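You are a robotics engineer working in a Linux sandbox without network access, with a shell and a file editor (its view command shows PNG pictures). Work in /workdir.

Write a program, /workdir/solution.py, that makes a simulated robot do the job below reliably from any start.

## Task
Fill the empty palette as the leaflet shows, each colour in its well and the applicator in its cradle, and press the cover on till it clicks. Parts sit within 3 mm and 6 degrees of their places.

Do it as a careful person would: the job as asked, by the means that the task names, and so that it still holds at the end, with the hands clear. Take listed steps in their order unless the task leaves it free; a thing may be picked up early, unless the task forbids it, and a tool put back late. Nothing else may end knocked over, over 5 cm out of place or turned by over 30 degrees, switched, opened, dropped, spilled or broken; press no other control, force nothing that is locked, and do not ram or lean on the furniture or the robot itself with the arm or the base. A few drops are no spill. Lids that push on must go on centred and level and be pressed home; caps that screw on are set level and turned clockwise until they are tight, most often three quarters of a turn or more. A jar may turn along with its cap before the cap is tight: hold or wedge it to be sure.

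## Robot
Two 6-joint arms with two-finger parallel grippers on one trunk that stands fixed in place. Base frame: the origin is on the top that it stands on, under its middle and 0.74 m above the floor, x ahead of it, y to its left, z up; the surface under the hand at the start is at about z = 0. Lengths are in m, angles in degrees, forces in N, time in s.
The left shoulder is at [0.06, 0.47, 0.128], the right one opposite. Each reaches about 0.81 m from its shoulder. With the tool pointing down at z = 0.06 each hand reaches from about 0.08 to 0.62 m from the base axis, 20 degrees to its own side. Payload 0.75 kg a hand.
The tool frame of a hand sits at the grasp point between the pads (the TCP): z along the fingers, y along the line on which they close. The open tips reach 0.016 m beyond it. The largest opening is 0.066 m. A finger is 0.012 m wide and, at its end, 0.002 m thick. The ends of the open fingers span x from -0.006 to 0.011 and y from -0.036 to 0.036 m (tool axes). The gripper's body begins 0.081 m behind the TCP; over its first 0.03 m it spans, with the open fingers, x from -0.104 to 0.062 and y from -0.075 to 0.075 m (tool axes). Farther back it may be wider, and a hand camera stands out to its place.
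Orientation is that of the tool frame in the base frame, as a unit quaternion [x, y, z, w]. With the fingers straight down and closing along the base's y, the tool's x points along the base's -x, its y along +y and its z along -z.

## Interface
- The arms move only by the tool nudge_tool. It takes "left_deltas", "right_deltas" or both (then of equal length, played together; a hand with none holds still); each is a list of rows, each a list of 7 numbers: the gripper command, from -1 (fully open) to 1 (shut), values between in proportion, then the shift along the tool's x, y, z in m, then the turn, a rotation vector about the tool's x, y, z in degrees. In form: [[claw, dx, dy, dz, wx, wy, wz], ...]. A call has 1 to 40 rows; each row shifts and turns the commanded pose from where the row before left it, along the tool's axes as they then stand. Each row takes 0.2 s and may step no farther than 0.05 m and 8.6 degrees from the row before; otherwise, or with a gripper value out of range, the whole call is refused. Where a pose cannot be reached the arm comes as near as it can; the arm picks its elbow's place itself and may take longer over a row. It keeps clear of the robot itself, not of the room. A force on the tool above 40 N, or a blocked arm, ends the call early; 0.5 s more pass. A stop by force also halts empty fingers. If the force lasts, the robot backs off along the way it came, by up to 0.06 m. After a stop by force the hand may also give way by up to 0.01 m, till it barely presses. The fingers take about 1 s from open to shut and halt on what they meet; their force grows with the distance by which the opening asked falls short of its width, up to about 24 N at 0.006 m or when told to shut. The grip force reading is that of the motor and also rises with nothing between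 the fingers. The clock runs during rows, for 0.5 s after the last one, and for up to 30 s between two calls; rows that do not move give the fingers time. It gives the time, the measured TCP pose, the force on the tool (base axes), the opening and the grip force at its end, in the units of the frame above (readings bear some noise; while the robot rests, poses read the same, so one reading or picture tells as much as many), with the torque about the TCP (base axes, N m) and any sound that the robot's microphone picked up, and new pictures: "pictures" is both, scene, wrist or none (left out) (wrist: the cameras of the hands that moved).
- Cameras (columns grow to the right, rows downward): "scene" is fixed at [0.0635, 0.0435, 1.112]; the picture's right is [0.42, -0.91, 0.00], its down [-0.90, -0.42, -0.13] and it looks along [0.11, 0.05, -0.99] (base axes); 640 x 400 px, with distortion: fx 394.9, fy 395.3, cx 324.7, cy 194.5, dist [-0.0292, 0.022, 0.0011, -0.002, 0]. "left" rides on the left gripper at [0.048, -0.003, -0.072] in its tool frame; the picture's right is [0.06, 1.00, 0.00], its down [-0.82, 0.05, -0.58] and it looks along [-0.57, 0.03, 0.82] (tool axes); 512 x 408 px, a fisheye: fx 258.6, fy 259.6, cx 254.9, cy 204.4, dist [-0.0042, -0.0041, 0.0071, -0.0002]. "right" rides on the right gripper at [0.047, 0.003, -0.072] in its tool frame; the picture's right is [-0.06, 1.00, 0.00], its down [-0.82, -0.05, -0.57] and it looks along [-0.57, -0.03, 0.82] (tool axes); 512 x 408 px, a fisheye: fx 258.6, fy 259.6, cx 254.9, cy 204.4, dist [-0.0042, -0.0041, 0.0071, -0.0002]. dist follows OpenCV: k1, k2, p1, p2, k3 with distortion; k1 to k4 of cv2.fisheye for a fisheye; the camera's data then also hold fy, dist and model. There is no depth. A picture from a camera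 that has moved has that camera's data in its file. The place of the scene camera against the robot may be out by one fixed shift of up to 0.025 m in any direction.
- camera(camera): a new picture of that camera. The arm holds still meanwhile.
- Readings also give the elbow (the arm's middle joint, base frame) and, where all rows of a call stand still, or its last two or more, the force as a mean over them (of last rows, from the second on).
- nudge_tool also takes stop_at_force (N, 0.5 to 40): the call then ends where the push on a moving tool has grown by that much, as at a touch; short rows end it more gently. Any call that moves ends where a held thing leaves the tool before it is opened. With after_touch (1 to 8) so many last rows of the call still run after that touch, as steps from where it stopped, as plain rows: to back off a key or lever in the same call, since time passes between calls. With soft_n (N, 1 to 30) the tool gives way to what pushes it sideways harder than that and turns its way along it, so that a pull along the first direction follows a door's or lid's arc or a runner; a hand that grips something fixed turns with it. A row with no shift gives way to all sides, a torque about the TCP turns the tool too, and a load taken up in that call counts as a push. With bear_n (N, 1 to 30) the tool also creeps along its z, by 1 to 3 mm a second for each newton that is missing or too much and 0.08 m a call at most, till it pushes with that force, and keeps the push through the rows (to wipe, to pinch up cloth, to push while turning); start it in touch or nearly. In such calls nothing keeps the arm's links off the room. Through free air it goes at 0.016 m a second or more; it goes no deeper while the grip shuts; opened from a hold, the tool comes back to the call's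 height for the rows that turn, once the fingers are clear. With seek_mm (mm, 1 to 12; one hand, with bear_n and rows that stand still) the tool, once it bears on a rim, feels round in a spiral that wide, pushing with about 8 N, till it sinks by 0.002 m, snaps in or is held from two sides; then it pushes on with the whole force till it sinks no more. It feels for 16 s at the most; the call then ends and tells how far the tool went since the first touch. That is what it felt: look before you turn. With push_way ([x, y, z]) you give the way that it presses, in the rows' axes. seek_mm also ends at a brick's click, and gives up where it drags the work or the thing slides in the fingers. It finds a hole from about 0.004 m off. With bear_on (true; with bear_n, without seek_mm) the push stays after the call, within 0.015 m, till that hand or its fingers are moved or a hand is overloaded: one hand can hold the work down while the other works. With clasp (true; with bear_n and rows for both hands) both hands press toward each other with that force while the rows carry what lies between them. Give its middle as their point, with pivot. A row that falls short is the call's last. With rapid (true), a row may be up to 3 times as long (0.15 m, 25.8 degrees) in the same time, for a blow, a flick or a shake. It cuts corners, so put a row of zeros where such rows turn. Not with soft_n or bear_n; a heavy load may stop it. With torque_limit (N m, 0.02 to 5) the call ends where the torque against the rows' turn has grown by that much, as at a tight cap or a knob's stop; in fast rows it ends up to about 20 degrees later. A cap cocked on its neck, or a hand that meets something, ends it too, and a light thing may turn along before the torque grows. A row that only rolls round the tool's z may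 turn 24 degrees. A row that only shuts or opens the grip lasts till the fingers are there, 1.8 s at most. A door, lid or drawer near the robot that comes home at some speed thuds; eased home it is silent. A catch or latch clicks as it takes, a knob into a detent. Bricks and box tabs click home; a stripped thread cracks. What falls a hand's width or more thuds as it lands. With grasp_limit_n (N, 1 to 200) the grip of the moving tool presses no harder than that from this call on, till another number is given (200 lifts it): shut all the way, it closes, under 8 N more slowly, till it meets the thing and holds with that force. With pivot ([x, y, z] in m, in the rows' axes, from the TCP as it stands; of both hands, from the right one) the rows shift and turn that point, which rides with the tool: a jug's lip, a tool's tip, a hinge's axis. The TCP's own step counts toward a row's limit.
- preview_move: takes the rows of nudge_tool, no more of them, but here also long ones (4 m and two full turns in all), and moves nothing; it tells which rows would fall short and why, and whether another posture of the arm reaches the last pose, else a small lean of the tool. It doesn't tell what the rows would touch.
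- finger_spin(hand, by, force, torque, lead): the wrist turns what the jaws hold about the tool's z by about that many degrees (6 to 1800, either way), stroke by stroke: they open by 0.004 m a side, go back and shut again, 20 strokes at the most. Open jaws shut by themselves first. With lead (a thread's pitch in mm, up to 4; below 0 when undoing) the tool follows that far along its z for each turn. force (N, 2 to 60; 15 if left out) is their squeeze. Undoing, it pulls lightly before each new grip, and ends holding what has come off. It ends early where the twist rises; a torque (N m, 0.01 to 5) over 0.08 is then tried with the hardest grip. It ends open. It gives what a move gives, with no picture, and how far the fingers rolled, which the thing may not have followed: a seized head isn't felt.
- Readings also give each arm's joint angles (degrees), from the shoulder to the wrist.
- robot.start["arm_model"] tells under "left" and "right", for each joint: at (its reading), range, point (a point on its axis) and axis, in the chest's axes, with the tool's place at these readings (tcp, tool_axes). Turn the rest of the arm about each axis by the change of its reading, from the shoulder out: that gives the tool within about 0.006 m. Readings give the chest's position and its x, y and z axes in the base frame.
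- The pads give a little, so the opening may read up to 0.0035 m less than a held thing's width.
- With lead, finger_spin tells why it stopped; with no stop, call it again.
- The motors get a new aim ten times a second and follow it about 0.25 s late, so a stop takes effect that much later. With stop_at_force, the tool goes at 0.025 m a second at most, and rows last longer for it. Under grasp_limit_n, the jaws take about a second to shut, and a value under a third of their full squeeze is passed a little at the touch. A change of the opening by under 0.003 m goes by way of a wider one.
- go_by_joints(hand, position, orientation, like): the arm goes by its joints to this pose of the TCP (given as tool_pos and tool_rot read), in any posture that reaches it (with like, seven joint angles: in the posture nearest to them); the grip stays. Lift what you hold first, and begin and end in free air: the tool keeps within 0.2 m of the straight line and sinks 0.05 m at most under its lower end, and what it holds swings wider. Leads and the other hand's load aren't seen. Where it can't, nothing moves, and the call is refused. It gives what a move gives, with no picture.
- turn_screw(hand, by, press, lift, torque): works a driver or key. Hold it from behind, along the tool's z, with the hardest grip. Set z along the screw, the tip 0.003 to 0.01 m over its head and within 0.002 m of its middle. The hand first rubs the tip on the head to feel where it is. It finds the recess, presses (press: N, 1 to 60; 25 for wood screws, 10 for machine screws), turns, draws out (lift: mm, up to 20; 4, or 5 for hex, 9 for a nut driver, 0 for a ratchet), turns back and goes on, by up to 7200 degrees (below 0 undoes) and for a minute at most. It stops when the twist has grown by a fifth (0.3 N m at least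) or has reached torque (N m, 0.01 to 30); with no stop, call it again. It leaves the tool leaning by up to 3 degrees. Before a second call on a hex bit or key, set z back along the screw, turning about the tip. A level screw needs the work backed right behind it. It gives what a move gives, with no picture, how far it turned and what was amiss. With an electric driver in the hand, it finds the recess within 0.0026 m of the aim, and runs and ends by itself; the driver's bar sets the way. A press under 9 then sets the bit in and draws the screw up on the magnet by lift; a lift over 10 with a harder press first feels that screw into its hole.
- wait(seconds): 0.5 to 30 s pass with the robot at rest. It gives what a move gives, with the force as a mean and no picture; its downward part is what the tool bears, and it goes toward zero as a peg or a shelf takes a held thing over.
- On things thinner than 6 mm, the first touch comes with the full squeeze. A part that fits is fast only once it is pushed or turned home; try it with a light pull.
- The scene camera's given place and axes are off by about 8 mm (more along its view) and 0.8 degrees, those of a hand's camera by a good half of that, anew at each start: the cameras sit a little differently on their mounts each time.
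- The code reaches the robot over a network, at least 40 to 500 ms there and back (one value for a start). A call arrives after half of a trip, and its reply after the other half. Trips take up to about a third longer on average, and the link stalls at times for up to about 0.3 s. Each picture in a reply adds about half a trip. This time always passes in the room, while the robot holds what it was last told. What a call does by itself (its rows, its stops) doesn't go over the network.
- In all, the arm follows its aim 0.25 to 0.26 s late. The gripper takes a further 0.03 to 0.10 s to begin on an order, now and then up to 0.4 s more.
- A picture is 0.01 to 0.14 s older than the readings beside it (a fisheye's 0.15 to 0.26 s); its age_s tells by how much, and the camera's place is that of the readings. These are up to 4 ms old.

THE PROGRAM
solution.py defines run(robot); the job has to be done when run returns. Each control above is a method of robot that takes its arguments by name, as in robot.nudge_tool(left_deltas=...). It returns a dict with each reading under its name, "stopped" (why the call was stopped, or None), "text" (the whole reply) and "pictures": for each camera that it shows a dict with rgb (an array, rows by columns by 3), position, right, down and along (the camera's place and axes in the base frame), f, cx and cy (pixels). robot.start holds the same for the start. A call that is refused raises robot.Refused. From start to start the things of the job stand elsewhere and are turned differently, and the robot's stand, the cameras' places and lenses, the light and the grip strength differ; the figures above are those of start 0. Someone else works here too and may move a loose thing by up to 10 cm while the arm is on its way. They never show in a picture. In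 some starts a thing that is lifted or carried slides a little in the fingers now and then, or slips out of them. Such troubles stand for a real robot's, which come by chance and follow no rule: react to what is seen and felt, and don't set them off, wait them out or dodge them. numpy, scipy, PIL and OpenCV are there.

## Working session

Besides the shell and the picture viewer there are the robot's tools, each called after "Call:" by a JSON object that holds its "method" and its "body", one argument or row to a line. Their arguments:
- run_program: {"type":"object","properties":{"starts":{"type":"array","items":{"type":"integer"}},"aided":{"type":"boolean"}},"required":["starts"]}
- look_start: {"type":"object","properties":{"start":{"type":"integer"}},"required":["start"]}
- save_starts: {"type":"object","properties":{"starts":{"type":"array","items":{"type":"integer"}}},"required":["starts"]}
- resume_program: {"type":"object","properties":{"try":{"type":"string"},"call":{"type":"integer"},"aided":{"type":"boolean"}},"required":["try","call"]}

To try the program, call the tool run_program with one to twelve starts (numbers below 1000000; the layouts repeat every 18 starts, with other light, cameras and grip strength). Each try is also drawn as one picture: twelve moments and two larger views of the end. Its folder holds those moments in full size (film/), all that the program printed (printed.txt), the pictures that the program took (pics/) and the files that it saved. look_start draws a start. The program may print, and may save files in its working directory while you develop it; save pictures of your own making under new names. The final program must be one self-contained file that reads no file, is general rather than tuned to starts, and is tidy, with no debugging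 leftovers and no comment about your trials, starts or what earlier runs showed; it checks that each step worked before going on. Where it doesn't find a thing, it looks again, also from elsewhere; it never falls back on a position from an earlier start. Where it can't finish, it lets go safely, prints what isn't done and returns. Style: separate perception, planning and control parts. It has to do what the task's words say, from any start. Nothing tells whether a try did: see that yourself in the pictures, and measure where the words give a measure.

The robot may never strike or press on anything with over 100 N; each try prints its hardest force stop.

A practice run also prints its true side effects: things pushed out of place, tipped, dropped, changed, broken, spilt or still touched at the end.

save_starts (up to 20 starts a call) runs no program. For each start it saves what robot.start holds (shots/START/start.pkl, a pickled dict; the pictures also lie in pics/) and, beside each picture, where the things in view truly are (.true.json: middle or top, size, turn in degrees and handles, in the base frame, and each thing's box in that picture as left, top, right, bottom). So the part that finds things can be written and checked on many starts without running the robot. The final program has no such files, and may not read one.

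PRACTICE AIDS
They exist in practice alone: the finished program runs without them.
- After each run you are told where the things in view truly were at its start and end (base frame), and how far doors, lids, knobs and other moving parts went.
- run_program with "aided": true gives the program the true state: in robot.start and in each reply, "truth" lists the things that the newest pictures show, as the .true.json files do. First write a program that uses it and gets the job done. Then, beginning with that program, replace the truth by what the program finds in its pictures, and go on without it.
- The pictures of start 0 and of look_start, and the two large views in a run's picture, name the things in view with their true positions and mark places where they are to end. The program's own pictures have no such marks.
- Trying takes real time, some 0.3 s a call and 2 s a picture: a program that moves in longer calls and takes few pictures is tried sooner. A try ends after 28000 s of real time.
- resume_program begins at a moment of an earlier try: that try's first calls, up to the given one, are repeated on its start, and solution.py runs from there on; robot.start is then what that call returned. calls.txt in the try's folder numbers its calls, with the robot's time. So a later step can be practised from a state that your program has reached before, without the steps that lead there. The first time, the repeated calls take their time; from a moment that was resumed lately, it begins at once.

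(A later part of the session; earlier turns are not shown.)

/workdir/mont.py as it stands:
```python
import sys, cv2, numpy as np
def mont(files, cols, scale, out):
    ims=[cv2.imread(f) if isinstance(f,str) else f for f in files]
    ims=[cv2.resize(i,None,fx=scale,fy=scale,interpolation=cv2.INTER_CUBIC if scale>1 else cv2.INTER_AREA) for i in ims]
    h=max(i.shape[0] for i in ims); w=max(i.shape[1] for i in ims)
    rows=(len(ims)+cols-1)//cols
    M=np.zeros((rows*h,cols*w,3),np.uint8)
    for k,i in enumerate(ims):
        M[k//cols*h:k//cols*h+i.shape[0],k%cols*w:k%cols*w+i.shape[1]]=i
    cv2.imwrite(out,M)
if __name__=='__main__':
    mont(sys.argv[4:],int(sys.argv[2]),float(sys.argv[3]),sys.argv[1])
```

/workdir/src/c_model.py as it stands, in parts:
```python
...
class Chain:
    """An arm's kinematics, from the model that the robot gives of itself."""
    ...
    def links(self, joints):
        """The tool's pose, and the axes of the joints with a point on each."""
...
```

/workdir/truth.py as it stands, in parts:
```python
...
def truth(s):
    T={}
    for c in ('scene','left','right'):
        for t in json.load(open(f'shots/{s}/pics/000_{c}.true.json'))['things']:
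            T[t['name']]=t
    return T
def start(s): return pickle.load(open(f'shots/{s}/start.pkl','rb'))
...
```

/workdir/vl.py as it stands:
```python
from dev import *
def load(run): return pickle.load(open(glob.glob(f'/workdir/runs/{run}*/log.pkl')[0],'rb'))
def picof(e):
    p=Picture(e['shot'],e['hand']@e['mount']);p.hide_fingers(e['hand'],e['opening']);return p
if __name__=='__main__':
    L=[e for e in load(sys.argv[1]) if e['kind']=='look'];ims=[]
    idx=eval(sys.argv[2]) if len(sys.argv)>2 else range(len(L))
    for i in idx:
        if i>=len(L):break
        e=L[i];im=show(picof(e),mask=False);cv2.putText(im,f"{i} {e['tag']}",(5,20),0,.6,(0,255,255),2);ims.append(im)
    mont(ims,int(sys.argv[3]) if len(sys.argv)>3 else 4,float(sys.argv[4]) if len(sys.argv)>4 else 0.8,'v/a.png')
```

```bash
cd /workdir && cat src/c_model.py src/e_control.py x_log.py build.py
```

```text
# ----------------------------------------------------------------------------------------------
# Perception: where the hands truly are
# ----------------------------------------------------------------------------------------------

TURNING_JOINTS = [0, 1, 3, 4, 5, 6]


class Chain:
    """An arm's kinematics, from the model that the robot gives of itself."""

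    def __init__(self, start, side):
        model = start["arm_model"][side]
        chest = rigid(np.transpose(start["chest axes"]), start["chest position"])
        self.zero = np.radians(model["at"])[TURNING_JOINTS]
        self.limits = np.radians(model["range"])[TURNING_JOINTS]
        self.points = carry(chest, model["point"])[TURNING_JOINTS]
        self.axes = unit(np.array(model["axis"])[TURNING_JOINTS] @ chest[:3, :3].T)
        self.tool = chest @ rigid(np.transpose(model["tool_axes"]), model["tcp"])
        self.shoulder = self.points[1]
        self.wrist_length = norm(self.points[4] - self.tool[:3, 3])

    def links(self, joints):
        """The tool's pose, and the axes of the joints with a point on each."""
        pose, axes, points = np.eye(4), [], []
        for axis, point, angle in zip(self.axes, self.points, joints - self.zero):
            axes.append(pose[:3, :3] @ axis)
            points.append(carry(pose, point))
            turn = twist([0, 0, 0, *(axis * angle)])
            turn[:3, 3] = point - turn[:3, :3] @ point
            pose = pose @ turn
        return pose @ self.tool, np.array(axes), np.array(points)

    def forward(self, joints):
        return self.links(joints)[0]

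    def slopes(self, joints):
        pose, axes, points = self.links(joints)
        return pose, np.hstack([np.cross(axes, pose[:3, 3] - points), axes]).T

    def inverse(self, goal, near):
        joints = np.array(near, float)
        for _ in range(25):
            pose, slope = self.slopes(joints)
            error = gap(goal, pose)
            if np.abs(error).max() < 1e-6:
                break
            step = np.linalg.solve(slope.T @ slope + 1e-5 * np.eye(6), slope.T @ error)
            joints += step / max(1.0, np.abs(step).max() / 0.5)
            joints[2] = np.clip(joints[2], *self.limits[2])
        return joints


class Calibration:
    """A Kalman filter over the palette's pose and each arm's errors.

    An arm's errors are an offset at each joint, a pose between tool and fingers, and a shift of
    its foot.
    """

    def __init__(self, start):
        self.chains = {side: Chain(start, side) for side in ("left", "right")}
        self.parts = {"left": slice(3, 18), "right": slice(18, 33)}
        arm = np.r_[np.radians([1.5, 1.2, 1.2, 3.0, 2.5, 2.5]), [0.0015] * 3, np.radians([0.5] * 3),
                    0.003, 0.003, 0.001]
        self.state = np.zeros(33)
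        for part in self.parts.values():
            self.state[part.start + 6] = TIP_X
        self.covariance = np.diag(np.r_[1.0, 1.0, 1.0, arm, arm] ** 2)

    @property
    def palette(self):
        return flat(*self.state[:3])

    def hand(self, side, joints, state=None):
        """The fingers' true pose at these joint readings."""
        errors = (self.state if state is None else state)[self.parts[side]]
        return shifted(self.chains[side].forward(joints + errors[:6]) @ twist(errors[6:12]), errors[12:])

    def joints(self, side, hand, near):
        """The joint readings at which the fingers truly have this pose."""
        errors = self.state[self.parts[side]]
        tool = shifted(hand, -errors[12:]) @ inv(twist(errors[6:12]))
        return self.chains[side].inverse(tool, near + errors[:6]) - errors[:6]

    def observe(self, side, joints, palette, information, doubt=0.0003):
        """Take in the palette's pose as the hand's camera shows it at these joint readings.

        doubt is how far the palette may have slid since it was last seen.
        """
        in_hand = inv(self.hand(side, joints)) @ palette

        def misfit(state):
            return untwist(inv(flat(*state[:3])) @ self.hand(side, joints, state) @ in_hand)

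        noise = 4 * inv(information) + np.diag(np.square([0.0006] * 3 + [0.002] * 3))
        error, slope = jacobian(misfit, self.state)
        for doubt in (doubt, max(doubt, 0.003), 0.1):
            covariance = self.covariance.copy()
            covariance[:3, :3] += np.diag(np.square([doubt, doubt, 5 * doubt]))
            if error @ np.linalg.solve(slope @ covariance @ slope.T + noise, error) < 22:
                break
        if doubt == 0.1 or self.covariance[0, 0] > 0.1:
            self.state[:3] = *palette[:2, 3], heading(palette[:3, 0])
        state = self.state
        for _ in range(3):
            error, slope = jacobian(misfit, state)
            gain = covariance @ slope.T @ inv(slope @ covariance @ slope.T + noise)
            state = self.state - gain @ (error + slope @ (self.state - state))
        self.state, self.covariance = state, covariance - gain @ slope @ covariance
        return doubt

# ----------------------------------------------------------------------------------------------
# Control
# ----------------------------------------------------------------------------------------------

class Arm:
    """Moves one hand by true poses, making up for the play that friction gives each joint.

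    A joint rests at its command plus sag, less play in the direction in which it last moved.
    Both are learnt from the readings as the arm works.
    """
    PLAY = np.radians([0.3, 0.7, 0.55, 0.15, 0.15, 0.4])
    LEVERS = np.array([0.5, 0.5, 0.35, 0.15, 0.15, 0.08])

    def __init__(self, robot, side, calibration):
        self.robot, self.side, self.calibration = robot, side, calibration
        self.chain = calibration.chains[side]
        self.take(robot.start)
        self.command = self.joints.copy()
        self.sag, self.play, self.way = np.zeros(6), self.PLAY.copy(), np.zeros(6)
        self.claw = -1.0
        shot = robot.start["pictures"][side]
        camera = rigid(np.transpose([shot["right"], shot["down"], shot["along"]]), shot["position"])
        self.mount = inv(self.hand) @ camera

    def take(self, reply):
        self.reply = reply
        tool = rigid(Rotation.from_quat(self.reading("tool_rot")).as_matrix(), self.reading("tool_pos"))
        read = np.radians(self.reading("joint angles"))[TURNING_JOINTS]
        self.joints = read + 0.25 * (self.chain.inverse(tool, read) - read)

    def reading(self, name):
        return self.reply[f"{self.side}_{name}"]

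    @property
    def hand(self):
        return self.calibration.hand(self.side, self.joints)

    def joints_for(self, hand, near=None):
        return self.calibration.joints(self.side, hand, self.joints if near is None else near)

    def send(self, commands, hold=0, **options):
        """Command these joint angles one after the other; tells whether the move ran to its end."""
        rows, aim = [], self.chain.forward(self.command)
        for command in commands:
            goal = self.chain.forward(command)
            step = untwist(inv(aim) @ goal)
            count = int(max(norm(step[:3]) / 0.048, norm(step[3:]) / np.radians(8.4))) + 1
            for left in range(count, 0, -1):
                step = untwist(inv(aim) @ goal) / left
                rows.append([self.claw, *step[:3].tolist(), *np.degrees(step[3:]).tolist()])
                aim = aim @ twist(step)
        rows += [[self.claw, 0, 0, 0, 0, 0, 0]] * hold
        for first in range(0, len(rows), 40):
            extra = options if first + 40 >= len(rows) else {}
            self.take(self.robot.nudge_tool(**{f"{self.side}_deltas": rows[first:first + 40]}, **extra))
            if self.reply["stopped"]:
                self.resume()
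                return False
        if len(commands):
            self.command = np.array(commands[-1])
        return True

    def resume(self):
        """After a stop the robot's aim is the pose that it reads."""
        self.command, self.way = self.joints.copy(), np.zeros(6)
        self.sag = np.radians([0, 0.5, 0, 0, 0.3, 0])

    def follow(self, path, free=True, **options):
        """Lead the joints through a list of wanted readings; free tells that nothing will be touched."""
        start, previous, way = self.joints, self.joints, self.way
        command, commands, driven = self.command, [], np.zeros(6, bool)
        for joints in path:
            moving = np.abs(joints - previous) * self.LEVERS > 0.0004
            way = np.where(moving, np.sign(joints - previous), way)
            command = np.where(moving, joints - self.sag + way * self.play, command)
            previous, driven = np.where(moving, joints, previous), driven | moving
            commands.append(command)
        if not self.send(commands, **options):
            return False
        if free:
            self.learn(way, driven, np.abs(self.joints - start).max() < np.radians(4))
        self.way = way
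        return True

    def learn(self, way, driven, short):
        surprise = driven * (self.joints - self.command - self.sag + way * self.play)
        turned_back = short & (way == -self.way) & (self.PLAY > np.radians(0.2))
        play = np.clip(self.play - 0.25 * turned_back * way * surprise, 0.6 * self.PLAY, 2 * self.PLAY)
        self.sag += np.array([1, 1, 0.9, 0.7, 0.7, 1]) * (surprise + way * (play - self.play))
        self.play = play

    def path(self, *goals, step=0.04):
        """Joint readings that lead the hand through the goals, evenly in height, slowing at the end."""
        path, origin, start = [], self.joints, self.hand
        for goal in goals:
            end = self.joints_for(goal, origin)
            size = max(norm(gap(goal, start)[:3]) / step, np.abs(end - origin).max() / np.radians(7.5))
            count = int(size) + 1
            shares = np.arange(1, count) / count
            for share in np.r_[shares, 1 - 0.3 / count] if goal is goals[-1] else shares:
                joints = origin + share * (end - origin)
                pose = self.calibration.hand(self.side, joints)
                pose[2, 3] = start[2, 3] + share * (goal[2, 3] - start[2, 3])
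                path.append(self.joints_for(pose, joints))
            path.append(end)
            origin, start = end, goal
        return path

    def go(self, goal, within=0.01, tries=3, step=0.04):
        """Bring the hand to goal through free air; tells whether it got there."""
        for _ in range(tries):
            if not self.follow(self.path(goal, step=step)):
                return False
            error = gap(goal, self.hand)
            if norm(error[:3]) < within and norm(error[3:]) < 0.008 + 5 * within:
                return True
        return False

    def set_opening(self, width):
        self.claw = float(np.clip(1 - 2 * width / FULL_OPENING, -1, 1))

    def shoot(self, *goals):
        """Pass through the goals, if any, and take a picture at rest."""
        if not self.follow(self.path(*goals), hold=2 if goals else 1, pictures="wrist"):
            self.send([], hold=2, pictures="wrist")
        return self.reply["pictures"][self.side]

    def look(self, *goals):
        picture = Picture(self.shoot(*goals), self.hand @ self.mount)
        picture.hide_fingers(self.hand, self.reading("opening"))
        return picture

import pickle
np.set_printoptions(precision=2, suppress=True, linewidth=200)
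LOG=[];TAG=['']
def note(**k): LOG.append(k)
def dump(): pickle.dump(LOG,open('log.pkl','wb'))
_send=Arm.send
def send(self,commands,hold=0,**o):
    d=_send(self,commands,hold,**o)
    note(kind='send',side=self.side,cmd=self.command.copy(),q=self.joints.copy(),sag=self.sag.copy(),play=self.play.copy(),opts=o,hand=self.hand,reply={k:v for k,v in self.reply.items() if k!='pictures'})
    if self.reply['stopped']: print('STOP',self.reply['stopped'])
    return d
Arm.send=send
_shoot=Arm.shoot
def shoot(self,*goals):
    import sys
    shot=_shoot(self,*goals);f=sys._getframe(1);names=[]
    while f and len(names)<2:
        if f.f_code.co_name not in('look','<lambda>','<listcomp>'): names.append(f.f_code.co_name)
        f=f.f_back
    note(kind='look',tag=TAG[0] or '<'.join(names),t=self.reply['t'],side=self.side,shot=dict(shot),hand=self.hand,mount=self.mount,q=self.joints.copy(),opening=self.reading('opening'),truth=self.reply.get('truth'),state=self.calibration.state.copy())
    return shot
Arm.shoot=shoot
import glob,sys
parts=sorted(glob.glob('/workdir/src/[a-y]_*.py'))+sys.argv[1:]
open('/workdir/solution.py','w').write('\n'.join(open(f).read() for f in parts))
```

```bash
cd /workdir && cat x1.py x2.py x3.py h1.py
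```

```text
D=np.radians;G0=[]
def see_palette(arm,filled,tag,pic=None):
    pic=pic or arm.look(tag=tag);g=arm.calibration.palette
    for t in arm.reply['truth']:
        if t['name']=='empty palette':
            tp=flat(*t['centre'][:2],D(t['yaw']))
            if G0 and norm((tp-G0[-1])[:3,3])>0.01: print('PALETTE MOVED');g=g@inv(G0[-1])@tp
            G0.append(tp)
    F=fit_palette(pic,g,filled)
    if F is None: print('no fit',tag);return None,pic
    print(tag,'innov',untwist(inv(arm.calibration.palette)@F[0])*[1e3,1e3,1e3,57.3,57.3,57.3])
    ih=inv(arm.hand)@F[0];arm.calibration.observe(arm.side,arm.joints,*F)
    pic.pose=arm.hand@arm.mount
    return arm.hand@ih,pic
def run(robot):
  try: main(robot)
  finally: dump()
def main(robot):
    note(kind='start',start=robot.start)
    T={t['name']:t for t in robot.start['truth']}
    cal=Calibration(robot.start);L=Arm(robot,'left',cal);R=Arm(robot,'right',cal)
    R.go(hand_pose([0.3,-0.45,0.25],0,0),0.01)
    A=L;filled=np.zeros(12,bool);shots=[]
    for p in [(0.36,0.36,0.27,0,-10),(0.16,0.22,0.25,-60,-10),(0.25,0.06,0.25,-40,-5)]:
        A.go(hand_pose(p[:3],D(p[3]),D(p[4])),0.01);shots.append(A.shoot())
    A.mount=locate_camera_on_hand(shots,A.reading('opening'),A.mount)
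    pic=A.look(shots[-1]);P=find_palette(pic,find_discs(pic,pic.eye+.1*pic.pose[:3,2],.3));F=fit_palette(pic,P,filled);cal.observe(A.side,A.joints,*F)
    c=cal.palette[:3,3];u=unit((c-A.chain.shoulder)*[1,1,0]);az=heading(u)
    for back,z,dy,t in[(0.07,0.10,-45,5),(0.07,0.10,45,5),(0.04,0.06,0,15)]:
        A.go(hand_pose(c-back*u+z*UP,az+D(dy),D(t)));see_palette(A,filled,'cal')
    print('state',np.degrees(cal.state[3:9]),cal.state[9:12]*1e3,np.degrees(cal.state[12:15]))
    wells=np.argsort(norm(carry(cal.palette,WELLS)-A.chain.shoulder,axis=1))
    pans=sorted([t for n,t in T.items() if 'pan' in n],key=lambda t:norm(np.subtract(t['centre'],[.3,.25,0])))
    for k,(t,w) in enumerate(zip(pans,wells[:6])):
        well=carry(cal.palette,WELLS[w]);rr=norm((well-A.chain.shoulder)[:2]);tilt=np.clip(np.arcsin((rr-.555)/.2),0,.35)
        top=np.array([*t['centre'][:2],t['foot_top_z'][1]]);yaw=heading(top-A.chain.shoulder)
        def at(top,yaw,up):
            H=hand_pose([0,0,0],yaw,tilt);H[:3,3]=top+(up-PAN_HEIGHT+0.0045+0.0054*abs(np.sin(tilt)))*UP-TIP_Z*H[:3,2];return H
        A.claw=1-2*.05/FULL_OPENING
        for up in(0.06,0.022):
            A.go(at(top,yaw,up),0.002);pic=A.look(tag='pan');d=measure_disc(pic,top,0.005)
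            if d is None: print('no pan');break
            print(t['name'],up,'moved',(d.centre-top)*1e3,d.support);top=d.centre
        if d is None: continue
        A.go(at(top,yaw,0),0.0008,step=.01);print('grasp err',gap(at(top,yaw,0),A.hand)[:3]*1e3)
        A.look(tag='open '+t['name']);A.claw=1.0;A.send([],hold=5,grasp_limit_n=15);print('opening',A.reading('opening'),A.reading('grasp_force'))
        held=inv(A.hand)@rigid(None,top)
        A.go(at(top,yaw,0.035),0.004)
        yaw=heading(well-A.chain.shoulder);A.go(at(well+0.021*UP,yaw,0.025),0.002)
        off=[0,0.001,0.0015,0.002,0.003,0.003][k]
        for up in(0.008,0.006,None):
            pic=A.look(tag='held');f,s=fit_disc(pic,A.hand@held,[.003]*3+[.05,.05,1e-4]);h2=inv(A.hand)@f;print('held',s,untwist(inv(held)@h2)*[1e3,1e3,1e3,57.3,57.3,57.3]);held=h2
            pic.hide(carry(f,np.vstack([ring(16)*PAN_RADIUS,ring(16)*PAN_RADIUS-PAN_HEIGHT*UP])),3)
            P,_=see_palette(A,filled,'over',pic)
            if P is None:P=cal.palette
            seat=P@rigid(None,WELLS[w]+(FLOOR_Z+PAN_HEIGHT)*UP);f=A.hand@held
            print('   pan rel seat',gap(f,seat)[:3]*1e3,'tilt',np.degrees((P[:3,:3].T@f[:3,2])[:2]))
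            def goal(up):
                G=A.hand.copy();G[:3,3]+=seat[:3,3]-f[:3,3]+up*UP+[off,0,0];return G
            if up is None:break
            G=goal(up);print('   reached',A.go(G,0.0003,tries=5,step=.01),gap(G,A.hand)[:3]*1e3)
        G=goal(-0.002)
        if k<5: A.follow(A.line(G,0.002),free=False,hold=2)
        else:
            A.follow(A.line(goal(0.004),0.002),free=False);A.send([],hold=2,bear_n=8,seek_mm=5);print(A.reply['text'][:300],A.reply['text'][-500:])
        print('   pressed',gap(G,A.hand)[:3]*1e3,A.reading('wrist_force'),[l for l in A.reply['text'].split('\n') if 'sound' in l or 'click' in l])
        pic=A.look(tag='pressed');f,s=fit_disc(pic,A.hand@held,[.003]*3+[.05,.05,1e-4])
        pic.hide(carry(f,np.vstack([ring(16)*PAN_RADIUS,ring(16)*PAN_RADIUS-PAN_HEIGHT*UP])),3);fh=inv(A.hand)@f
        P,_=see_palette(A,filled,'pressed',pic);f=A.hand@fh
        if P is not None: print('   OFF',off,'pan rel seat',gap(f,P@rigid(None,WELLS[w]+.021*UP))[:3]*1e3,'tilt',np.degrees((P[:3,:3].T@f[:3,2])[:2]))
        A.open_to(0.037);print([l for l in A.reply['text'].split('\n') if 'sound' in l or 'click' in l]);A.go(shifted(A.hand,0.04*UP),step=.01)
        filled[w]=True
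        P,pic=see_palette(A,filled,'after');P=cal.palette if P is None else P;seat=P@rigid(None,WELLS[w]+.021*UP);f,s=fit_disc(pic,seat,[.003]*3+[.1,.1,1e-4])
        print('   AFTER',s,gap(f,seat)[:3]*1e3,np.degrees((P[:3,:3].T@f[:3,2])[:2]),[(x['centre'],x['tilt']) for x in A.reply['truth'] if x['name']==t['name']])
D=np.radians;G0=[];MM=np.array([1e3,1e3,1e3,57.3,57.3,57.3])
def hand_pose(tip, yaw, tilt=0.0):
    rotation = Rotation.from_euler("yz", [-tilt, yaw]).as_matrix() @ np.diag([-1.0, 1, -1])
    return rigid(rotation, tip - TIP_Z * rotation[:, 2])
def look(A,tag,*g):
    TAG[0]=tag;return A.look(*g)
def sounds(A): return [l for l in A.reply['text'].split('\n') if not any(k in l for k in('tool_','force:','torque:','opening:','angles:','elbow:','chest ','t: ','allow a turn'))]
def see_palette(arm,pic,tag=''):
    g=arm.calibration.palette
    for t in arm.reply['truth']:
        if t['name']=='empty palette':
            tp=flat(*t['centre'][:2],D(t['yaw']))
            if G0 and norm((tp-G0[-1])[:3,3])>0.01: print('PALETTE MOVED');g=g@inv(G0[-1])@tp
            G0.append(tp)
    F=fit_palette(pic,g,np.zeros(12,bool))
    if F is None: print('no fit',tag);return g
    ih=inv(arm.hand)@F[0];arm.calibration.observe(arm.side,arm.joints,*F)
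    pic.pose=arm.hand@arm.mount
    return arm.hand@ih
def run(robot):
  try: main(robot)
  finally: dump()
def tr(A,n): return [(t['centre'],t['yaw'],t['tilt'],t['foot_top_z']) for t in A.reply['truth'] if n in t['name'] and 'tray' not in t['name']]
def main(robot):
    note(kind='start',start=robot.start)
    T={t['name']:t for t in robot.start['truth']}
    cal=Calibration(robot.start);L=Arm(robot,'left',cal);A=Arm(robot,'right',cal)
    L.go(hand_pose(np.array([0.3,0.42,0.22]),0,0),0.03)
    Q=[];shots=[];TAG[0]='survey'
    for p in [(0.2,-0.22,0.235,50,-10),(0.33,-0.3,0.235,0,-10),(0.36,-0.08,0.235,0,0)]:
        shots.append(A.shoot(hand_pose(np.array(p[:3]),D(p[3]),D(p[4]))));Q.append(A.joints)
    A.mount=locate_camera_on_hand(shots,A.reading('opening'),A.mount)
    for sh,q in zip(shots,Q):
        H=cal.hand('right',q);pic=Picture(sh,H@A.mount);pic.hide_fingers(H,.066);P=find_palette(pic,find_discs(pic,pic.eye+.1*pic.pose[:3,2],.3))
        F=None if P is None else fit_palette(pic,P,np.zeros(12,bool))
        if F: cal.observe(A.side,q,*F)
    c=cal.palette[:3,3];u=unit((c-A.chain.shoulder)*[1,1,0]);az=heading(u)
    for back,z,dy,t in[(0.03,0.10,-60,0),(0.03,0.08,50,5)]:
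        see_palette(A,look(A,'cal',hand_pose(c-back*u+z*UP,az+D(dy),D(t))))
    t=T['double-ended applicator'];ap=flat(*t['centre'][:2],D(t['yaw']),t['foot_top_z'][0]+.0045)
    def near(y,ref): return ref+wrap(y-ref,np.pi)
    A.set_opening(.06)
    for up in (.07,.03):
        yaw=near(heading(ap[:3,0]),heading(ap[:3,3]-A.chain.shoulder))
        pic=look(A,'app',hand_pose(ap[:3,3]+up*UP,yaw));b=pink_bars(pic,ap,(.12,.12),.0005);print(b);a2=find_applicator(pic,ap[:3,3],.12);ap=ap if a2 is None else a2
    A.set_opening(.024);yaw=near(heading(ap[:3,0]),yaw);G=hand_pose(ap[:3,3]-.003*UP,yaw);A.go(shifted(G,.012*UP),.002);A.go(G,.0015,2,.01);print('grasp',gap(G,A.hand)*MM,A.reading('wrist_force'))
    A.claw=1.;A.send([],hold=4,grasp_limit_n=15);print(A.reading('opening'),A.reading('grasp_force'))
    held=inv(A.hand)@ap;held[1,3]=0
    yaw=near(heading(cal.palette[:3,0]),az);cr=carry(cal.palette,CRADLE+(DECK_Z+.0015)*UP)
    P=see_palette(A,look(A,'apheld',shifted(A.hand,.035*UP),hand_pose(cr+.025*UP,yaw)));print(tr(A,'applicator'))
    def goal(up):
        G=hand_pose(cr,near(heading(P[:3,0]),az));G[:3,3]=carry(P,CRADLE+(DECK_Z+.0045+up)*UP)-G[:3,:3]@held[:3,3];return G
    A.go(goal(.009),.001,4,.01);print('hover',gap(goal(.009),A.hand)*MM)
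    P=see_palette(A,look(A,'aplow'));print('hover',gap(goal(.009),A.hand)*MM)
    A.follow(A.path(goal(-.001),step=.004),free=False);print('down',gap(goal(0),A.hand)*MM,A.reading('wrist_force'),sounds(A));look(A,'apdown');print(tr(A,'applicator'))
    A.set_opening(.015);A.send([],hold=2);print(sounds(A));A.follow(A.path(shifted(A.hand,.02*UP),step=.01));A.claw=-1.
    pic=look(A,'apafter',shifted(A.hand,.05*UP));P=see_palette(A,pic);print(tr(A,'applicator'),tr(A,'empty'));a2=find_applicator(pic,carry(P,CRADLE+.0155*UP),.1);print(None if a2 is None else untwist(inv(P)@a2)*MM)
    t=T['clear palette cover'];C=flat(*t['centre'][:2],D(t['yaw']),.004);yaw=heading(C[:3,3]-A.chain.shoulder)
    turn=wrap(heading(cal.palette[:3,0])-heading(C[:3,0]),np.pi);yaw=(yaw+az-turn)/2
    for up in(.13,.07):
        pic=look(A,'cover',hand_pose(C[:3,3]+up*UP,yaw));C,e,_=fit_cover(pic,C,[.03,.03,.01,.03,.03,.2]);print('cover',untwist(C)*MM,np.percentile(np.abs(e),[50,90])*1e3,len(e))
    A.set_opening(.04);G=hand_pose(carry(C,[0,0,.024]),yaw);A.go(G,.0015,3,.015);print('grasp',gap(G,A.hand)*MM)
    A.claw=1.;A.send([],hold=5,grasp_limit_n=200);print(A.reading('opening'),A.reading('grasp_force'));held=inv(A.hand)@C
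    pic=look(A,'cheld',shifted(A.hand,.012*UP));F=fit_cover(pic,A.hand@held,[.003]*3+[.03]*3,(.008,.004));print(tr(A,'cover'))
    if F: h2=inv(A.hand)@F[0];print('inhand',untwist(inv(held)@h2)*MM,len(F[1]),np.percentile(np.abs(F[1]),[50,90])*1e3);held=h2
    def goal(up):
        S=P@flat(0,0,0,.007+up)
        if np.dot(S[:3,0],(A.hand@held@flat(0,0,turn if first else 0))[:3,0])<0:S=S@flat(0,0,np.pi)
        return S@inv(held)
    first=True;pic=look(A,'cover high',shifted(A.hand,.035*UP),goal(.035));first=False;P=see_palette(A,pic,'through');print(tr(A,'cover'),gap(goal(.035),A.hand)*MM)
    A.go(goal(.016),.001,4,.01);P=see_palette(A,look(A,'cover low'),'through');print('low',gap(goal(.016),A.hand)*MM,tr(A,'cover'),tr(A,'empty'))
    for up in(.005,0,-.004,-.008,-.012,-.016,-.02,-.025,-.03):
        ok=A.follow(A.path(goal(up),step=.004),free=False,hold=2) if up>0 else A.send([A.command+A.joints_for(goal(up))-A.joints_for(goal(prev))],hold=2);prev=up
        print(up,gap(goal(0),A.hand)*MM,A.reply.get('right_mean force'),sounds(A))
        if not ok or 'click' in A.reply['text']:break
    look(A,'pressed');print(tr(A,'cover'),tr(A,'empty'))
    A.go(A.hand,.01);A.set_opening(.04);A.send([],hold=2);A.claw=-1.
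    look(A,'end',shifted(A.hand,.05*UP));look(A,'end',shifted(A.hand,.06*UP));print(tr(A,'cover'),tr(A,'empty'))
D=np.radians
def hand_pose(tip, yaw, tilt=0.0):
    rotation = Rotation.from_euler("yz", [-tilt, yaw]).as_matrix() @ np.diag([-1.0, 1, -1])
    return rigid(rotation, np.array(tip) - TIP_Z * rotation[:, 2])
def run(robot):
  try: main(robot)
  finally: dump()
def views(A,ps,tag,z=0.22):
    TAG[0]=tag
    for x,y,yaw,tilt in ps:
        A.shoot(hand_pose([x,y,z],D(yaw),D(tilt)))
def cal_views(A,c):
    u=unit((c-A.chain.shoulder)*[1,1,0]);az=heading(u);TAG[0]='cal'
    far=norm((c-A.chain.shoulder)[:2])
    back=max(0.02,far-0.53)
    for z,dy in[(0.11,-50),(0.085,50)]:
        A.shoot(hand_pose(c*[1,1,0]-back*u+z*UP,az+D(dy),0))
def main(robot):
    note(kind='start',start=robot.start)
    cal=Calibration(robot.start);L=Arm(robot,'left',cal);R=Arm(robot,'right',cal)
    def pal():
        for e in LOG[::-1]:
            for t in (e.get('truth') or e.get('start',{}).get('truth') or []):
                if t['name']=='empty palette': return np.array(t['centre'])
    views(L,[(0.40,0.28,0,-20),(0.36,0.28,-60,-20),(0.40,0.42,-40,-20)],'survey')
    views(R,[(0.36,-0.10,30,-5),(0.24,-0.24,20,-20),(0.24,-0.28,80,-20),(0.2,-0.2,90,-20),(0.32,-0.2,50,-20)],'survey')
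    cal_views(R,pal())
    views(R,[(0.44,-0.14,0,42),(0.44,-0.22,0,42)],'leaflet',0.135)
    R.go(hand_pose([0.30,-0.42,0.22],0,0),0.03)
    views(L,[(0.16,0.2,-40,-20),(0.32,0.2,-50,-20),(0.36,0.16,-80,-10),(0.32,0.06,-40,-5)],'survey')
    cal_views(L,pal())
    print('t',L.reply['t'])
from vl import *
def truth_of(L):
    T={}
    for e in L:
        for t in (e.get('truth') or e.get('start',{}).get('truth') or []): T[t['name']]=t
    return T
def calibrate(run,verbose=False):
    L=load(run);cal=Calibration(L[0]['start']);V=[e for e in L if e['kind']=='look'];M={}
    for s in('right','left'):
        vs=[e for e in V if e['side']==s and e['tag']=='survey']
        M[s]=locate_camera_on_hand([e['shot'] for e in vs],vs[0]['opening'],vs[0]['mount'])
        if verbose: print(s,None if M[s] is None else untwist(inv(vs[0]['mount'])@M[s])*[1e3,1e3,1e3,57,57,57])
    def pic(e):
        H=cal.hand(e['side'],e['q']);p=Picture(e['shot'],H@M[e['side']]);p.hide_fingers(H,e['opening']);return p
    out='';deck={'left':[],'right':[]}
    for s in('right','left'):
        got=False
        for e in V:
            if e['side']!=s or e['tag']=='leaflet':continue
            p=pic(e);E=np.zeros(12,bool);F=fit_palette(p,cal.palette,E) if got else None;c='+'
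            if not F: F=find_palette(p,E,cal.palette if got or s=='left' else None);c='F' if F else '.'
            if F:
                d=cal.observe(s,e['q'],*F);got=True;c+={.0003:'',.003:'?',.1:'!'}[d];deck[s].append(deck_colours(p,F[0]))
            out+=c
        out+=' '
    T=truth_of(L);t=T['empty palette'];off=cal.palette@inv(flat(*t['centre'][:2],np.radians(t['yaw'])))
    print(run,out,gap(cal.palette,flat(*t['centre'][:2],np.radians(t['yaw'])))[[0,1,5]]*[1e3,1e3,57])
    cast={s:np.median(tint((c:=np.vstack(deck[s]))[c.max(1)<=max(245,np.percentile(c.max(1),20))]),0)[:2] for s in deck}
    return dict(cast=cast,cal=cal,M=M,V=V,T=T,off=off)
def pic(D,e):
    H=D['cal'].hand(e['side'],e['q']);p=Picture(e['shot'],H@D['M'][e['side']],D['cast'][e['side']]);p.hide_fingers(H,e['opening']);return p
RUNS=[r.split('/')[-1] for r in sorted(glob.glob('runs/01[01]_*'))]
def getD(r): return pickle.load(open(f'v/D{r}.pkl','rb'))
if __name__=='__main__':
    for r in RUNS:
        pickle.dump(calibrate(r),open(f'v/D{r}.pkl','wb'))
```

```bash
cd /workdir && cat h12.py vl.py dev.py truth.py; ls runs v | head -80
```

```text
from h1 import *
for r in RUNS:
    D=getD(r);T=D['T'];t0=time.time();tb=Table(D['cal']);tb.take_survey([pic(D,e) for e in D['V'] if e['tag']!='leaflet']);o=f'{r} {time.time()-t0:.1f}s n={len(tb.pans)} ';errs=[];cs=[];used=[]
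    for k,s in enumerate(SHADES):
        p=tb.pan_of(s);t=T.get(s+' eyeshadow pan')
        if p is None: o+=f' MISSING {s}';continue
        used.append(p);cs.append(shade_costs(p.look)[k])
        if t is None: continue
        e=p.top-carry(D['off'],[*t['centre'][:2],t['foot_top_z'][1]]);errs.append(norm(e[:2]))
        if norm(e[:2])>.015 or abs(e[2])>.001:o+=f' WRONG {s} {e*1e3}'
    t=T['double-ended applicator'];g=None if tb.applicator is None else untwist(inv(D['off']@flat(*t['centre'][:2],np.radians(t['yaw']),t['centre'][2]))@tb.applicator)
    ct=T.get('palette cover tray');c=None if ct is None else untwist(inv(D['off']@flat(*ct['centre'][:2],np.radians(ct['yaw'])))@tb.trays[1][0])
    print(o,f'err {max(errs)*1e3:.1f} cost {max(cs):.1f} minseen',min(len(p.sightings) for p in used),'app',None if g is None else np.r_[g[:3]*1e3,wrap(np.degrees(g[5]),180)].round(1),'ct',len(tb.trays),None if c is None else np.r_[c[:2]*1e3,wrap(np.degrees(c[5]),180)].round(),[(p.top[:2].round(2).tolist(),len(p.sightings),list(SHADES)[shade_costs(p.look).argmin()],float(shade_costs(p.look).min().round(1))) for p in tb.pans if p not in used])
    D['table']=tb;pickle.dump(D,open(f'v/D{r}.pkl','wb'))
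from dev import *
def load(run): return pickle.load(open(glob.glob(f'/workdir/runs/{run}*/log.pkl')[0],'rb'))
def picof(e):
    p=Picture(e['shot'],e['hand']@e['mount']);p.hide_fingers(e['hand'],e['opening']);return p
if __name__=='__main__':
    L=[e for e in load(sys.argv[1]) if e['kind']=='look'];ims=[]
    idx=eval(sys.argv[2]) if len(sys.argv)>2 else range(len(L))
    for i in idx:
        if i>=len(L):break
        e=L[i];im=show(picof(e),mask=False);cv2.putText(im,f"{i} {e['tag']}",(5,20),0,.6,(0,255,255),2);ims.append(im)
    mont(ims,int(sys.argv[3]) if len(sys.argv)>3 else 4,float(sys.argv[4]) if len(sys.argv)>4 else 0.8,'v/a.png')
import os
os.environ['OMP_NUM_THREADS']='1';os.environ['OPENBLAS_NUM_THREADS']='1'
import glob,pickle,sys,time,json
import numpy as np
np.set_printoptions(precision=4, suppress=True, linewidth=200)
exec(compile(''.join(open(f).read() for f in sorted(glob.glob('/workdir/src/[a-y]_*.py'))),'sol','exec'))
from mont import mont
def camT(p): return rigid(np.array([p['right'],p['down'],p['along']],float).T,p['position'])
def toolT(r,h): return rigid(Rotation.from_quat(r[h+'_tool_rot']).as_matrix(),r[h+'_tool_pos'])
def show(pic,pts=(),scale=1,col=(0,0,255),mask=True):
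    im=pic.rgb[...,::-1].copy()
    if mask: im[pic.clear<.5]=im[pic.clear<.5]*.6+[50,0,0]
    im=cv2.resize(im.astype(np.uint8),None,fx=scale,fy=scale,interpolation=cv2.INTER_CUBIC)
    for q in np.reshape(pts,(-1,2)):
        if np.isfinite(q).all(): cv2.circle(im,tuple(np.round((q+.5)*scale-.5).astype(int).tolist()),1,col,-1)
    return cv2.rotate(im,cv2.ROTATE_180)
import json,glob,pickle
def truth(s):
    T={}
    for c in ('scene','left','right'):
        for t in json.load(open(f'shots/{s}/pics/000_{c}.true.json'))['things']:
            T[t['name']]=t
    return T
def start(s): return pickle.load(open(f'shots/{s}/start.pkl','rb'))
if __name__=='__main__':
  names=set()
  for s in range(18):
    T=truth(s); d=start(s)
    names|=set(T)
    print('---',s, 'cam',d['pictures']['scene']['position'],d['pictures']['scene']['f'],'L',d['left_tool_pos'],'R',d['right_tool_pos'], 'wf',d['pictures']['left']['f'],d['pictures']['right']['f'])
    for n,t in T.items():
        if 'pan' not in n: print('   ',n,t['centre'],t['size'],t['yaw'],t['foot_top_z'], {k:v for k,v in t.items() if k not in('name','centre','size','yaw','foot_top_z','box','tilt')})
    print('    ',' '.join(f"{n.split()[0]}({t['centre'][0]:.2f},{t['centre'][1]:.2f})" for n,t in T.items() if 'pan' in n))
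  print(names)
runs:
002_start1
003_start0
004_start1
004_start12
005_start0
006_start0
007_start15
008_start8
009_start8
010_start100
010_start101
010_start102
011_start103
011_start104
011_start105
011_start106
011_start107
011_start108
011_start109
011_start110
011_start111
011_start112
011_start113
011_start114

v:
D010_start100.pkl
D010_start101.pkl
D010_start102.pkl
D011_start103.pkl
D011_start104.pkl
D011_start105.pkl
D011_start106.pkl
D011_start107.pkl
D011_start108.pkl
D011_start109.pkl
D011_start110.pkl
D011_start111.pkl
D011_start112.pkl
D011_start113.pkl
D011_start114.pkl
a.png
b.png
c.png
rows.pkl
```

View /workdir/start0/pics/000_scene.png

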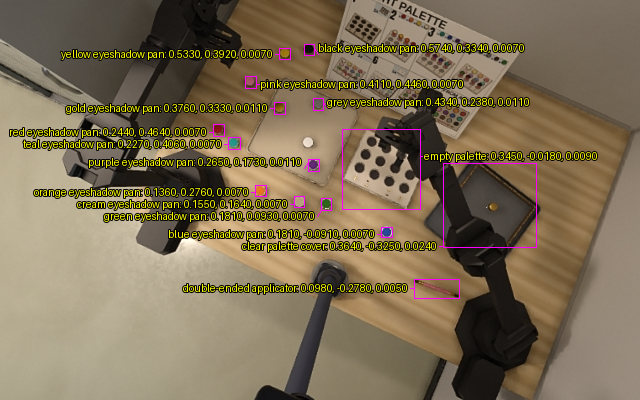

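```bash
cd /workdir && cat > i1.py <<'E'
from dev import *
from truth import *
s=start(0)
for side in ('left','right'):
    c=Chain(s,side);print(np.degrees(c.zero),'\n',np.degrees(c.limits).T,'\n',c.points,'\n',c.axes,'\n',c.tool,c.wrist_length)
    P,A,Q=c.links(np.zeros(6));print('zero',P,A,Q,sep='\n')
for k in range(18):
    T=truth(k);d=start(k);f=lambda n:None if n not in T else (np.round(T[n]['centre'][:2],2).tolist(),round(T[n]['yaw']))
    print(k,'pal',f('empty palette'),'app',f('double-ended applicator'),'cov',f('clear palette cover'),'L',np.round(d['left_tool_pos'],2),'R',np.round(d['right_tool_pos'],2))
E
python i1.py
```

```text
[  3.33 -11.28  96.2   -0.04  96.22   3.32] 
 [[-175. -104.    2. -175. -105. -175.]
 [ 175.   70.  178.  175.  126.  175.]] 
 [[0.0598 0.4701 0.08  ]
 [0.0598 0.4701 0.128 ]
 [0.0595 0.4701 0.4339]
 [0.2584 0.4587 0.4516]
 [0.3578 0.4529 0.4604]
 [0.3558 0.4531 0.3557]] 
 [[ 0.      0.     -1.    ]
 [ 0.0576  0.9983  0.    ]
 [ 0.0576  0.9983  0.    ]
 [-0.9944  0.0574 -0.0885]
 [ 0.0576  0.9983  0.0007]
 [ 0.0199 -0.0018  0.9998]] 
 [[-0.9998 -0.001  -0.0191  0.3539]
 [-0.0011  1.      0.0018  0.4532]
 [ 0.0191  0.0019 -0.9998  0.2607]
 [ 0.      0.      0.      1.    ]] 0.19973830378773114
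zero
[[ 1.      0.0002 -0.0007  0.1194]
 [-0.0002  1.     -0.0001  0.4701]
 [ 0.0007  0.0001  1.      0.9278]
 [ 0.      0.      0.      1.    ]]
[[ 0.      0.     -1.    ]
 [-0.0005  1.      0.    ]
 [-0.0005  1.     -0.    ]
 [-0.      0.     -1.    ]
 [-0.0005  1.      0.0001]
 [-0.0001  0.0001 -1.    ]]
[[0.0598 0.4701 0.08  ]
 [0.0598 0.4701 0.128 ]
 [0.1194 0.4701 0.428 ]
 [0.1194 0.4702 0.6281]
 [0.1194 0.4702 0.728 ]
 [0.1193 0.4702 0.8327]]
[ 56.91  49.52  15.02   0.13 116.99  56.35] 
 [[-175. -104.    2. -175. -105. -175.]
 [ 175.   70.  178.  175.  126.  175.]] 
 [[ 0.0602 -0.4699  0.08  ]
 [ 0.0602 -0.4699  0.128 ]
 [ 0.2058 -0.2462  0.2775]
 [ 0.3043 -0.0949  0.3634]
 [ 0.3536 -0.0193  0.4064]
 [ 0.3519 -0.0215  0.3017]] 
 [[ 0.      0.      1.    ]
 [-0.838   0.5457  0.    ]
 [-0.838   0.5457  0.    ]
 [ 0.4927  0.7567  0.4297]
 [-0.8386  0.5448  0.0021]
 [-0.0165 -0.0214 -0.9996]] 
 [[-0.9998 -0.0105 -0.0157  0.3504]
 [-0.0102  0.9997 -0.0214 -0.0235]
 [ 0.0159 -0.0213 -0.9996  0.2067]
 [ 0.      0.      0.      1.    ]] 0.19976979251128033
zero
[[ 1.     -0.0013 -0.0006  0.1197]
 [ 0.0013  1.      0.0001 -0.4698]
 [ 0.0006 -0.0001  1.      0.9278]
 [ 0.      0.      0.      1.    ]]
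[[ 0.      0.      1.    ]
 [-0.0004  1.      0.    ]
 [-0.0004  1.      0.    ]
 [ 0.0002  0.      1.    ]
 [-0.0004  1.     -0.0001]
 [ 0.0002  0.0001  1.    ]]
[[ 0.0602 -0.4699  0.08  ]
 [ 0.0602 -0.4699  0.128 ]
 [ 0.1197 -0.4698  0.4281]
 [ 0.1198 -0.4698  0.628 ]
 [ 0.1198 -0.4699  0.728 ]
 [ 0.1198 -0.4698  0.8327]]
0 pal ([0.34, -0.02], -90) app ([0.1, -0.28], 95) cov ([0.36, -0.32], -104) L [0.35 0.45 0.26] R [ 0.35 -0.02  0.21]
1 pal ([0.34, -0.07], -90) app ([0.11, -0.23], 61) cov ([0.38, -0.37], -94) L [0.27 0.32 0.34] R [ 0.39 -0.47  0.2 ]
2 pal ([0.36, -0.09], 6) app ([0.15, -0.23], 172) cov ([0.38, -0.35], -88) L [0.33 0.26 0.29] R [ 0.35 -0.06  0.21]
3 pal ([0.34, -0.07], -90) app ([0.18, -0.03], -96) cov ([0.33, -0.36], -98) L [0.33 0.13 0.21] R [ 0.33 -0.14  0.25]
4 pal ([0.25, -0.02], -85) app ([0.25, -0.27], -90) cov ([0.37, -0.27], -90) L [0.3  0.38 0.24] R [ 0.29 -0.    0.21]
5 pal ([0.22, -0.03], 175) app ([0.07, -0.21], -66) cov ([0.32, -0.28], -89) L [0.32 0.48 0.27] R [0.29 0.01 0.21]
6 pal ([0.34, -0.07], -90) app ([0.14, -0.15], -123) cov ([0.35, -0.37], -91) L [0.36 0.21 0.21] R [ 0.33 -0.11  0.21]
7 pal ([0.34, -0.07], -90) app ([0.14, -0.16], -54) cov ([0.37, -0.36], -83) L [0.39 0.38 0.23] R [ 0.29 -0.02  0.23]
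8 pal ([0.31, -0.06], 19) app ([0.14, -0.23], 159) cov ([0.38, -0.32], -91) L [0.31 0.28 0.33] R [ 0.4  -0.47  0.2 ]
9 pal ([0.37, -0.05], -17) app ([0.12, -0.2], -119) cov ([0.39, -0.3], -92) L [0.35 0.32 0.29] R [ 0.29 -0.01  0.21]
10 pal ([0.34, -0.07], -90) app ([0.16, -0.27], 80) cov ([0.37, -0.33], -92) L [0.38 0.37 0.28] R [ 0.35 -0.06  0.21]
11 pal ([0.34, -0.07], -90) app ([0.16, -0.18], -141) cov ([0.36, -0.36], -87) L [0.37 0.33 0.26] R [ 0.34 -0.07  0.24]
12 pal ([0.38, -0.05], 178) app ([0.2, -0.11], 48) cov ([0.36, -0.34], -83) L [0.32 0.32 0.3 ] R [0.29 0.01 0.21]
13 pal ([0.34, -0.07], -90) app ([0.2, -0.11], 121) cov ([0.34, -0.37], -93) L [0.32 0.27 0.23] R [0.29 0.01 0.21]
14 pal ([0.37, -0.07], -3) app ([0.16, -0.08], -80) cov ([0.35, -0.37], -96) L [0.29 0.21 0.3 ] R [ 0.35 -0.06  0.21]
15 pal ([0.34, -0.02], -90) app ([0.22, -0.0], 104) cov ([0.34, -0.3], -95) L [0.28 0.36 0.28] R [ 0.39 -0.47  0.2 ]
16 pal ([0.3, -0.06], -164) app ([0.25, -0.37], -90) cov ([0.36, -0.33], -84) L [0.34 0.44 0.26] R [0.29 0.01 0.21]
17 pal ([0.29, -0.06], -100) app ([0.12, -0.31], 123) cov ([0.36, -0.37], -91) L [0.39 0.25 0.21] R [ 0.34 -0.1   0.21]
```

```bash
cd /workdir && cat runs/009_start8/printed.txt | cut -c1-420 | tail -32; python - <<'E'
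from vl import *
L=load('009')
S=[e for e in L if e['kind']=='send']
print([ (k) for k in S[-1]['reply'].keys()])
print([e['reply']['text'] for e in S if 'snap' in e['reply']['text']][0][:1500])
E
```

```text
[(array([ 0.13, -0.23,  0.  ]), array([-0.94,  0.35,  0.  ]), np.float64(0.07696197021232401), np.True_)]
[(array([ 0.13, -0.23,  0.  ]), array([ 0.94, -0.35,  0.  ]), np.float64(0.07779156727478115), np.True_)]
grasp [-0.31  0.71  0.74  0.12 -0.12  0.2 ] [0.7, 0.8, 0.4]
0.008 17.8
[([0.33, -0.117, 0.041], 20.0, 0, [0.036, 0.046])]
hover [-0.5   0.62  0.31  0.07  0.01 -0.12]
hover [-0.35  0.71  1.13  0.18 -0.07  0.08]
down [-1.04 -0.08 -1.72  0.18  0.25  0.45] [0.2, -1.1, 8.1] []
[([0.332, -0.119, 0.017], 19.0, 0, [0.012, 0.021])]
[]
[([0.332, -0.119, 0.017], 19.0, 0, [0.012, 0.021])] [([0.311, -0.058, 0.009], 19.0, 0, [0.0, 0.017])]
[  1.05 -64.94  15.5   -0.05   0.03  -0.39]
cover [ 366.71 -317.94    5.77    0.81    0.33  -90.35] [0.17 0.4 ] 117
cover [ 367.35 -317.4     4.85    0.33    0.23  -90.37] [0.1  0.23] 98
grasp [-1.87 -0.2  -2.45 -0.17  0.58 -0.32]
0.0209 33.4
[([0.376, -0.325, 0.035], -91.0, 1, [0.014, 0.055])]
inhand [-0.32  1.4   0.14 -0.13 -0.15  0.06] 66 [0.07 0.19]
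[([0.31, -0.06, 0.052], -161.0, 1, [0.03, 0.075])] [ 0.69  2.73  8.96  0.99 -0.14 -0.15]
low [ 0.12  0.15  1.38  0.06 -0.22 -0.24] [([0.31, -0.057, 0.041], -161.0, 0, [0.02, 0.062])] [([0.311, -0.058, 0.009], 19.0, 0, [0.0, 0.017])]
0.005 [-0.37  1.02 -2.54  0.26 -0.03 -0.07] [-0.58, -1.67, -0.93] []
0 [-0.94  0.13  0.18  0.17  0.04 -0.06] [-0.13, -0.96, 0.24] []
-0.004 [-1.16 -0.19  1.55  0.1   0.07 -0.06] [-0.76, -2.1, 3.39] ['heard: snap']
-0.008 [-1.35 -0.55  1.96 -0.06  0.17 -0.09] [-0.59, -1.54, 12.68] []
-0.012 [-1.48 -0.28  2.06 -0.12  0.27 -0.12] [-1.92, -3.53, 15.2] []
-0.016 [-1.55 -0.37  2.19 -0.28  0.4  -0.09] [-3.17, -5.36, 18.23] []
-0.02 [-1.6  -0.47  2.3  -0.44  0.5  -0.12] [-4.37, -7.54, 21.88] []
-0.025 [-1.53 -0.36  2.44 -0.54  0.56 -0.12] [-5.63, -10.41, 28.3] []
-0.03 [-1.8  -0.84  2.16 -0.77  0.7  -0.04] [-7.65, -13.11, 34.54] []
[([0.312, -0.056, 0.025], -161.0, 0, [0.005, 0.045])] [([0.312, -0.056, 0.008], 19.0, 0, [0.0, 0.017])]
[([0.312, -0.056, 0.025], -161.0, 0, [0.005, 0.045])] [([0.312, -0.056, 0.009], 19.0, 0, [0.0, 0.017])]
['stopped', 'text', 't', 'left_tool_pos', 'left_tool_rot', 'left_wrist_force', 'left_mean force', 'left_ft_torque', 'left_opening', 'left_grasp_force', 'left_joint angles', 'left_elbow', 'right_tool_pos', 'right_tool_rot', 'right_wrist_force', 'right_mean force', 'right_ft_torque', 'right_opening', 'right_grasp_force', 'right_joint angles', 'right_elbow', "right joints allow a turn about the tool's z of", 'chest position', 'chest axes', 'truth']
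t: 76.1
left_tool_pos: [0.301, 0.421, 0.2341]
left_tool_rot: [-0.001, 1.0, -0.004, 0.0]
left_wrist_force: [0.6, -0.1, -0.1]
left_mean force: [-0.11, -0.21, -0.15]
left_ft_torque: [-0.01, 0.01, -0.02]
left_opening: 0.0659
left_grasp_force: 0.2
left_joint angles: [11.1, -21.4, 0.0, 110.5, 0.4, 90.9, 11.2]
left_elbow: [0.0051, 0.4786, 0.4291]
right_tool_pos: [0.3131, -0.048, 0.0465]
right_tool_rot: [-0.11, 0.994, -0.002, 0.026]
right_wrist_force: [0.0, -2.4, 1.5]
right_mean force: [-0.76, -2.1, 3.39]
right_ft_torque: [0.25, 0.15, 0.16]
right_opening: 0.0209
right_grasp_force: 33.3
right_joint angles: [60.1, 31.2, 0.0, 79.8, -2.7, 67.5, 48.4]
right_elbow: [0.1646, -0.2921, 0.3512]
right joints allow a turn about the tool's z of: [120.0, -220.0]
chest position: [0.0, 0.0001, 0.1279]
chest axes: [[1.0, 0.0, 0.0], [0.0, 1.0, 0.0], [0.0, 0.0, 1.0]]
heard: snap
```

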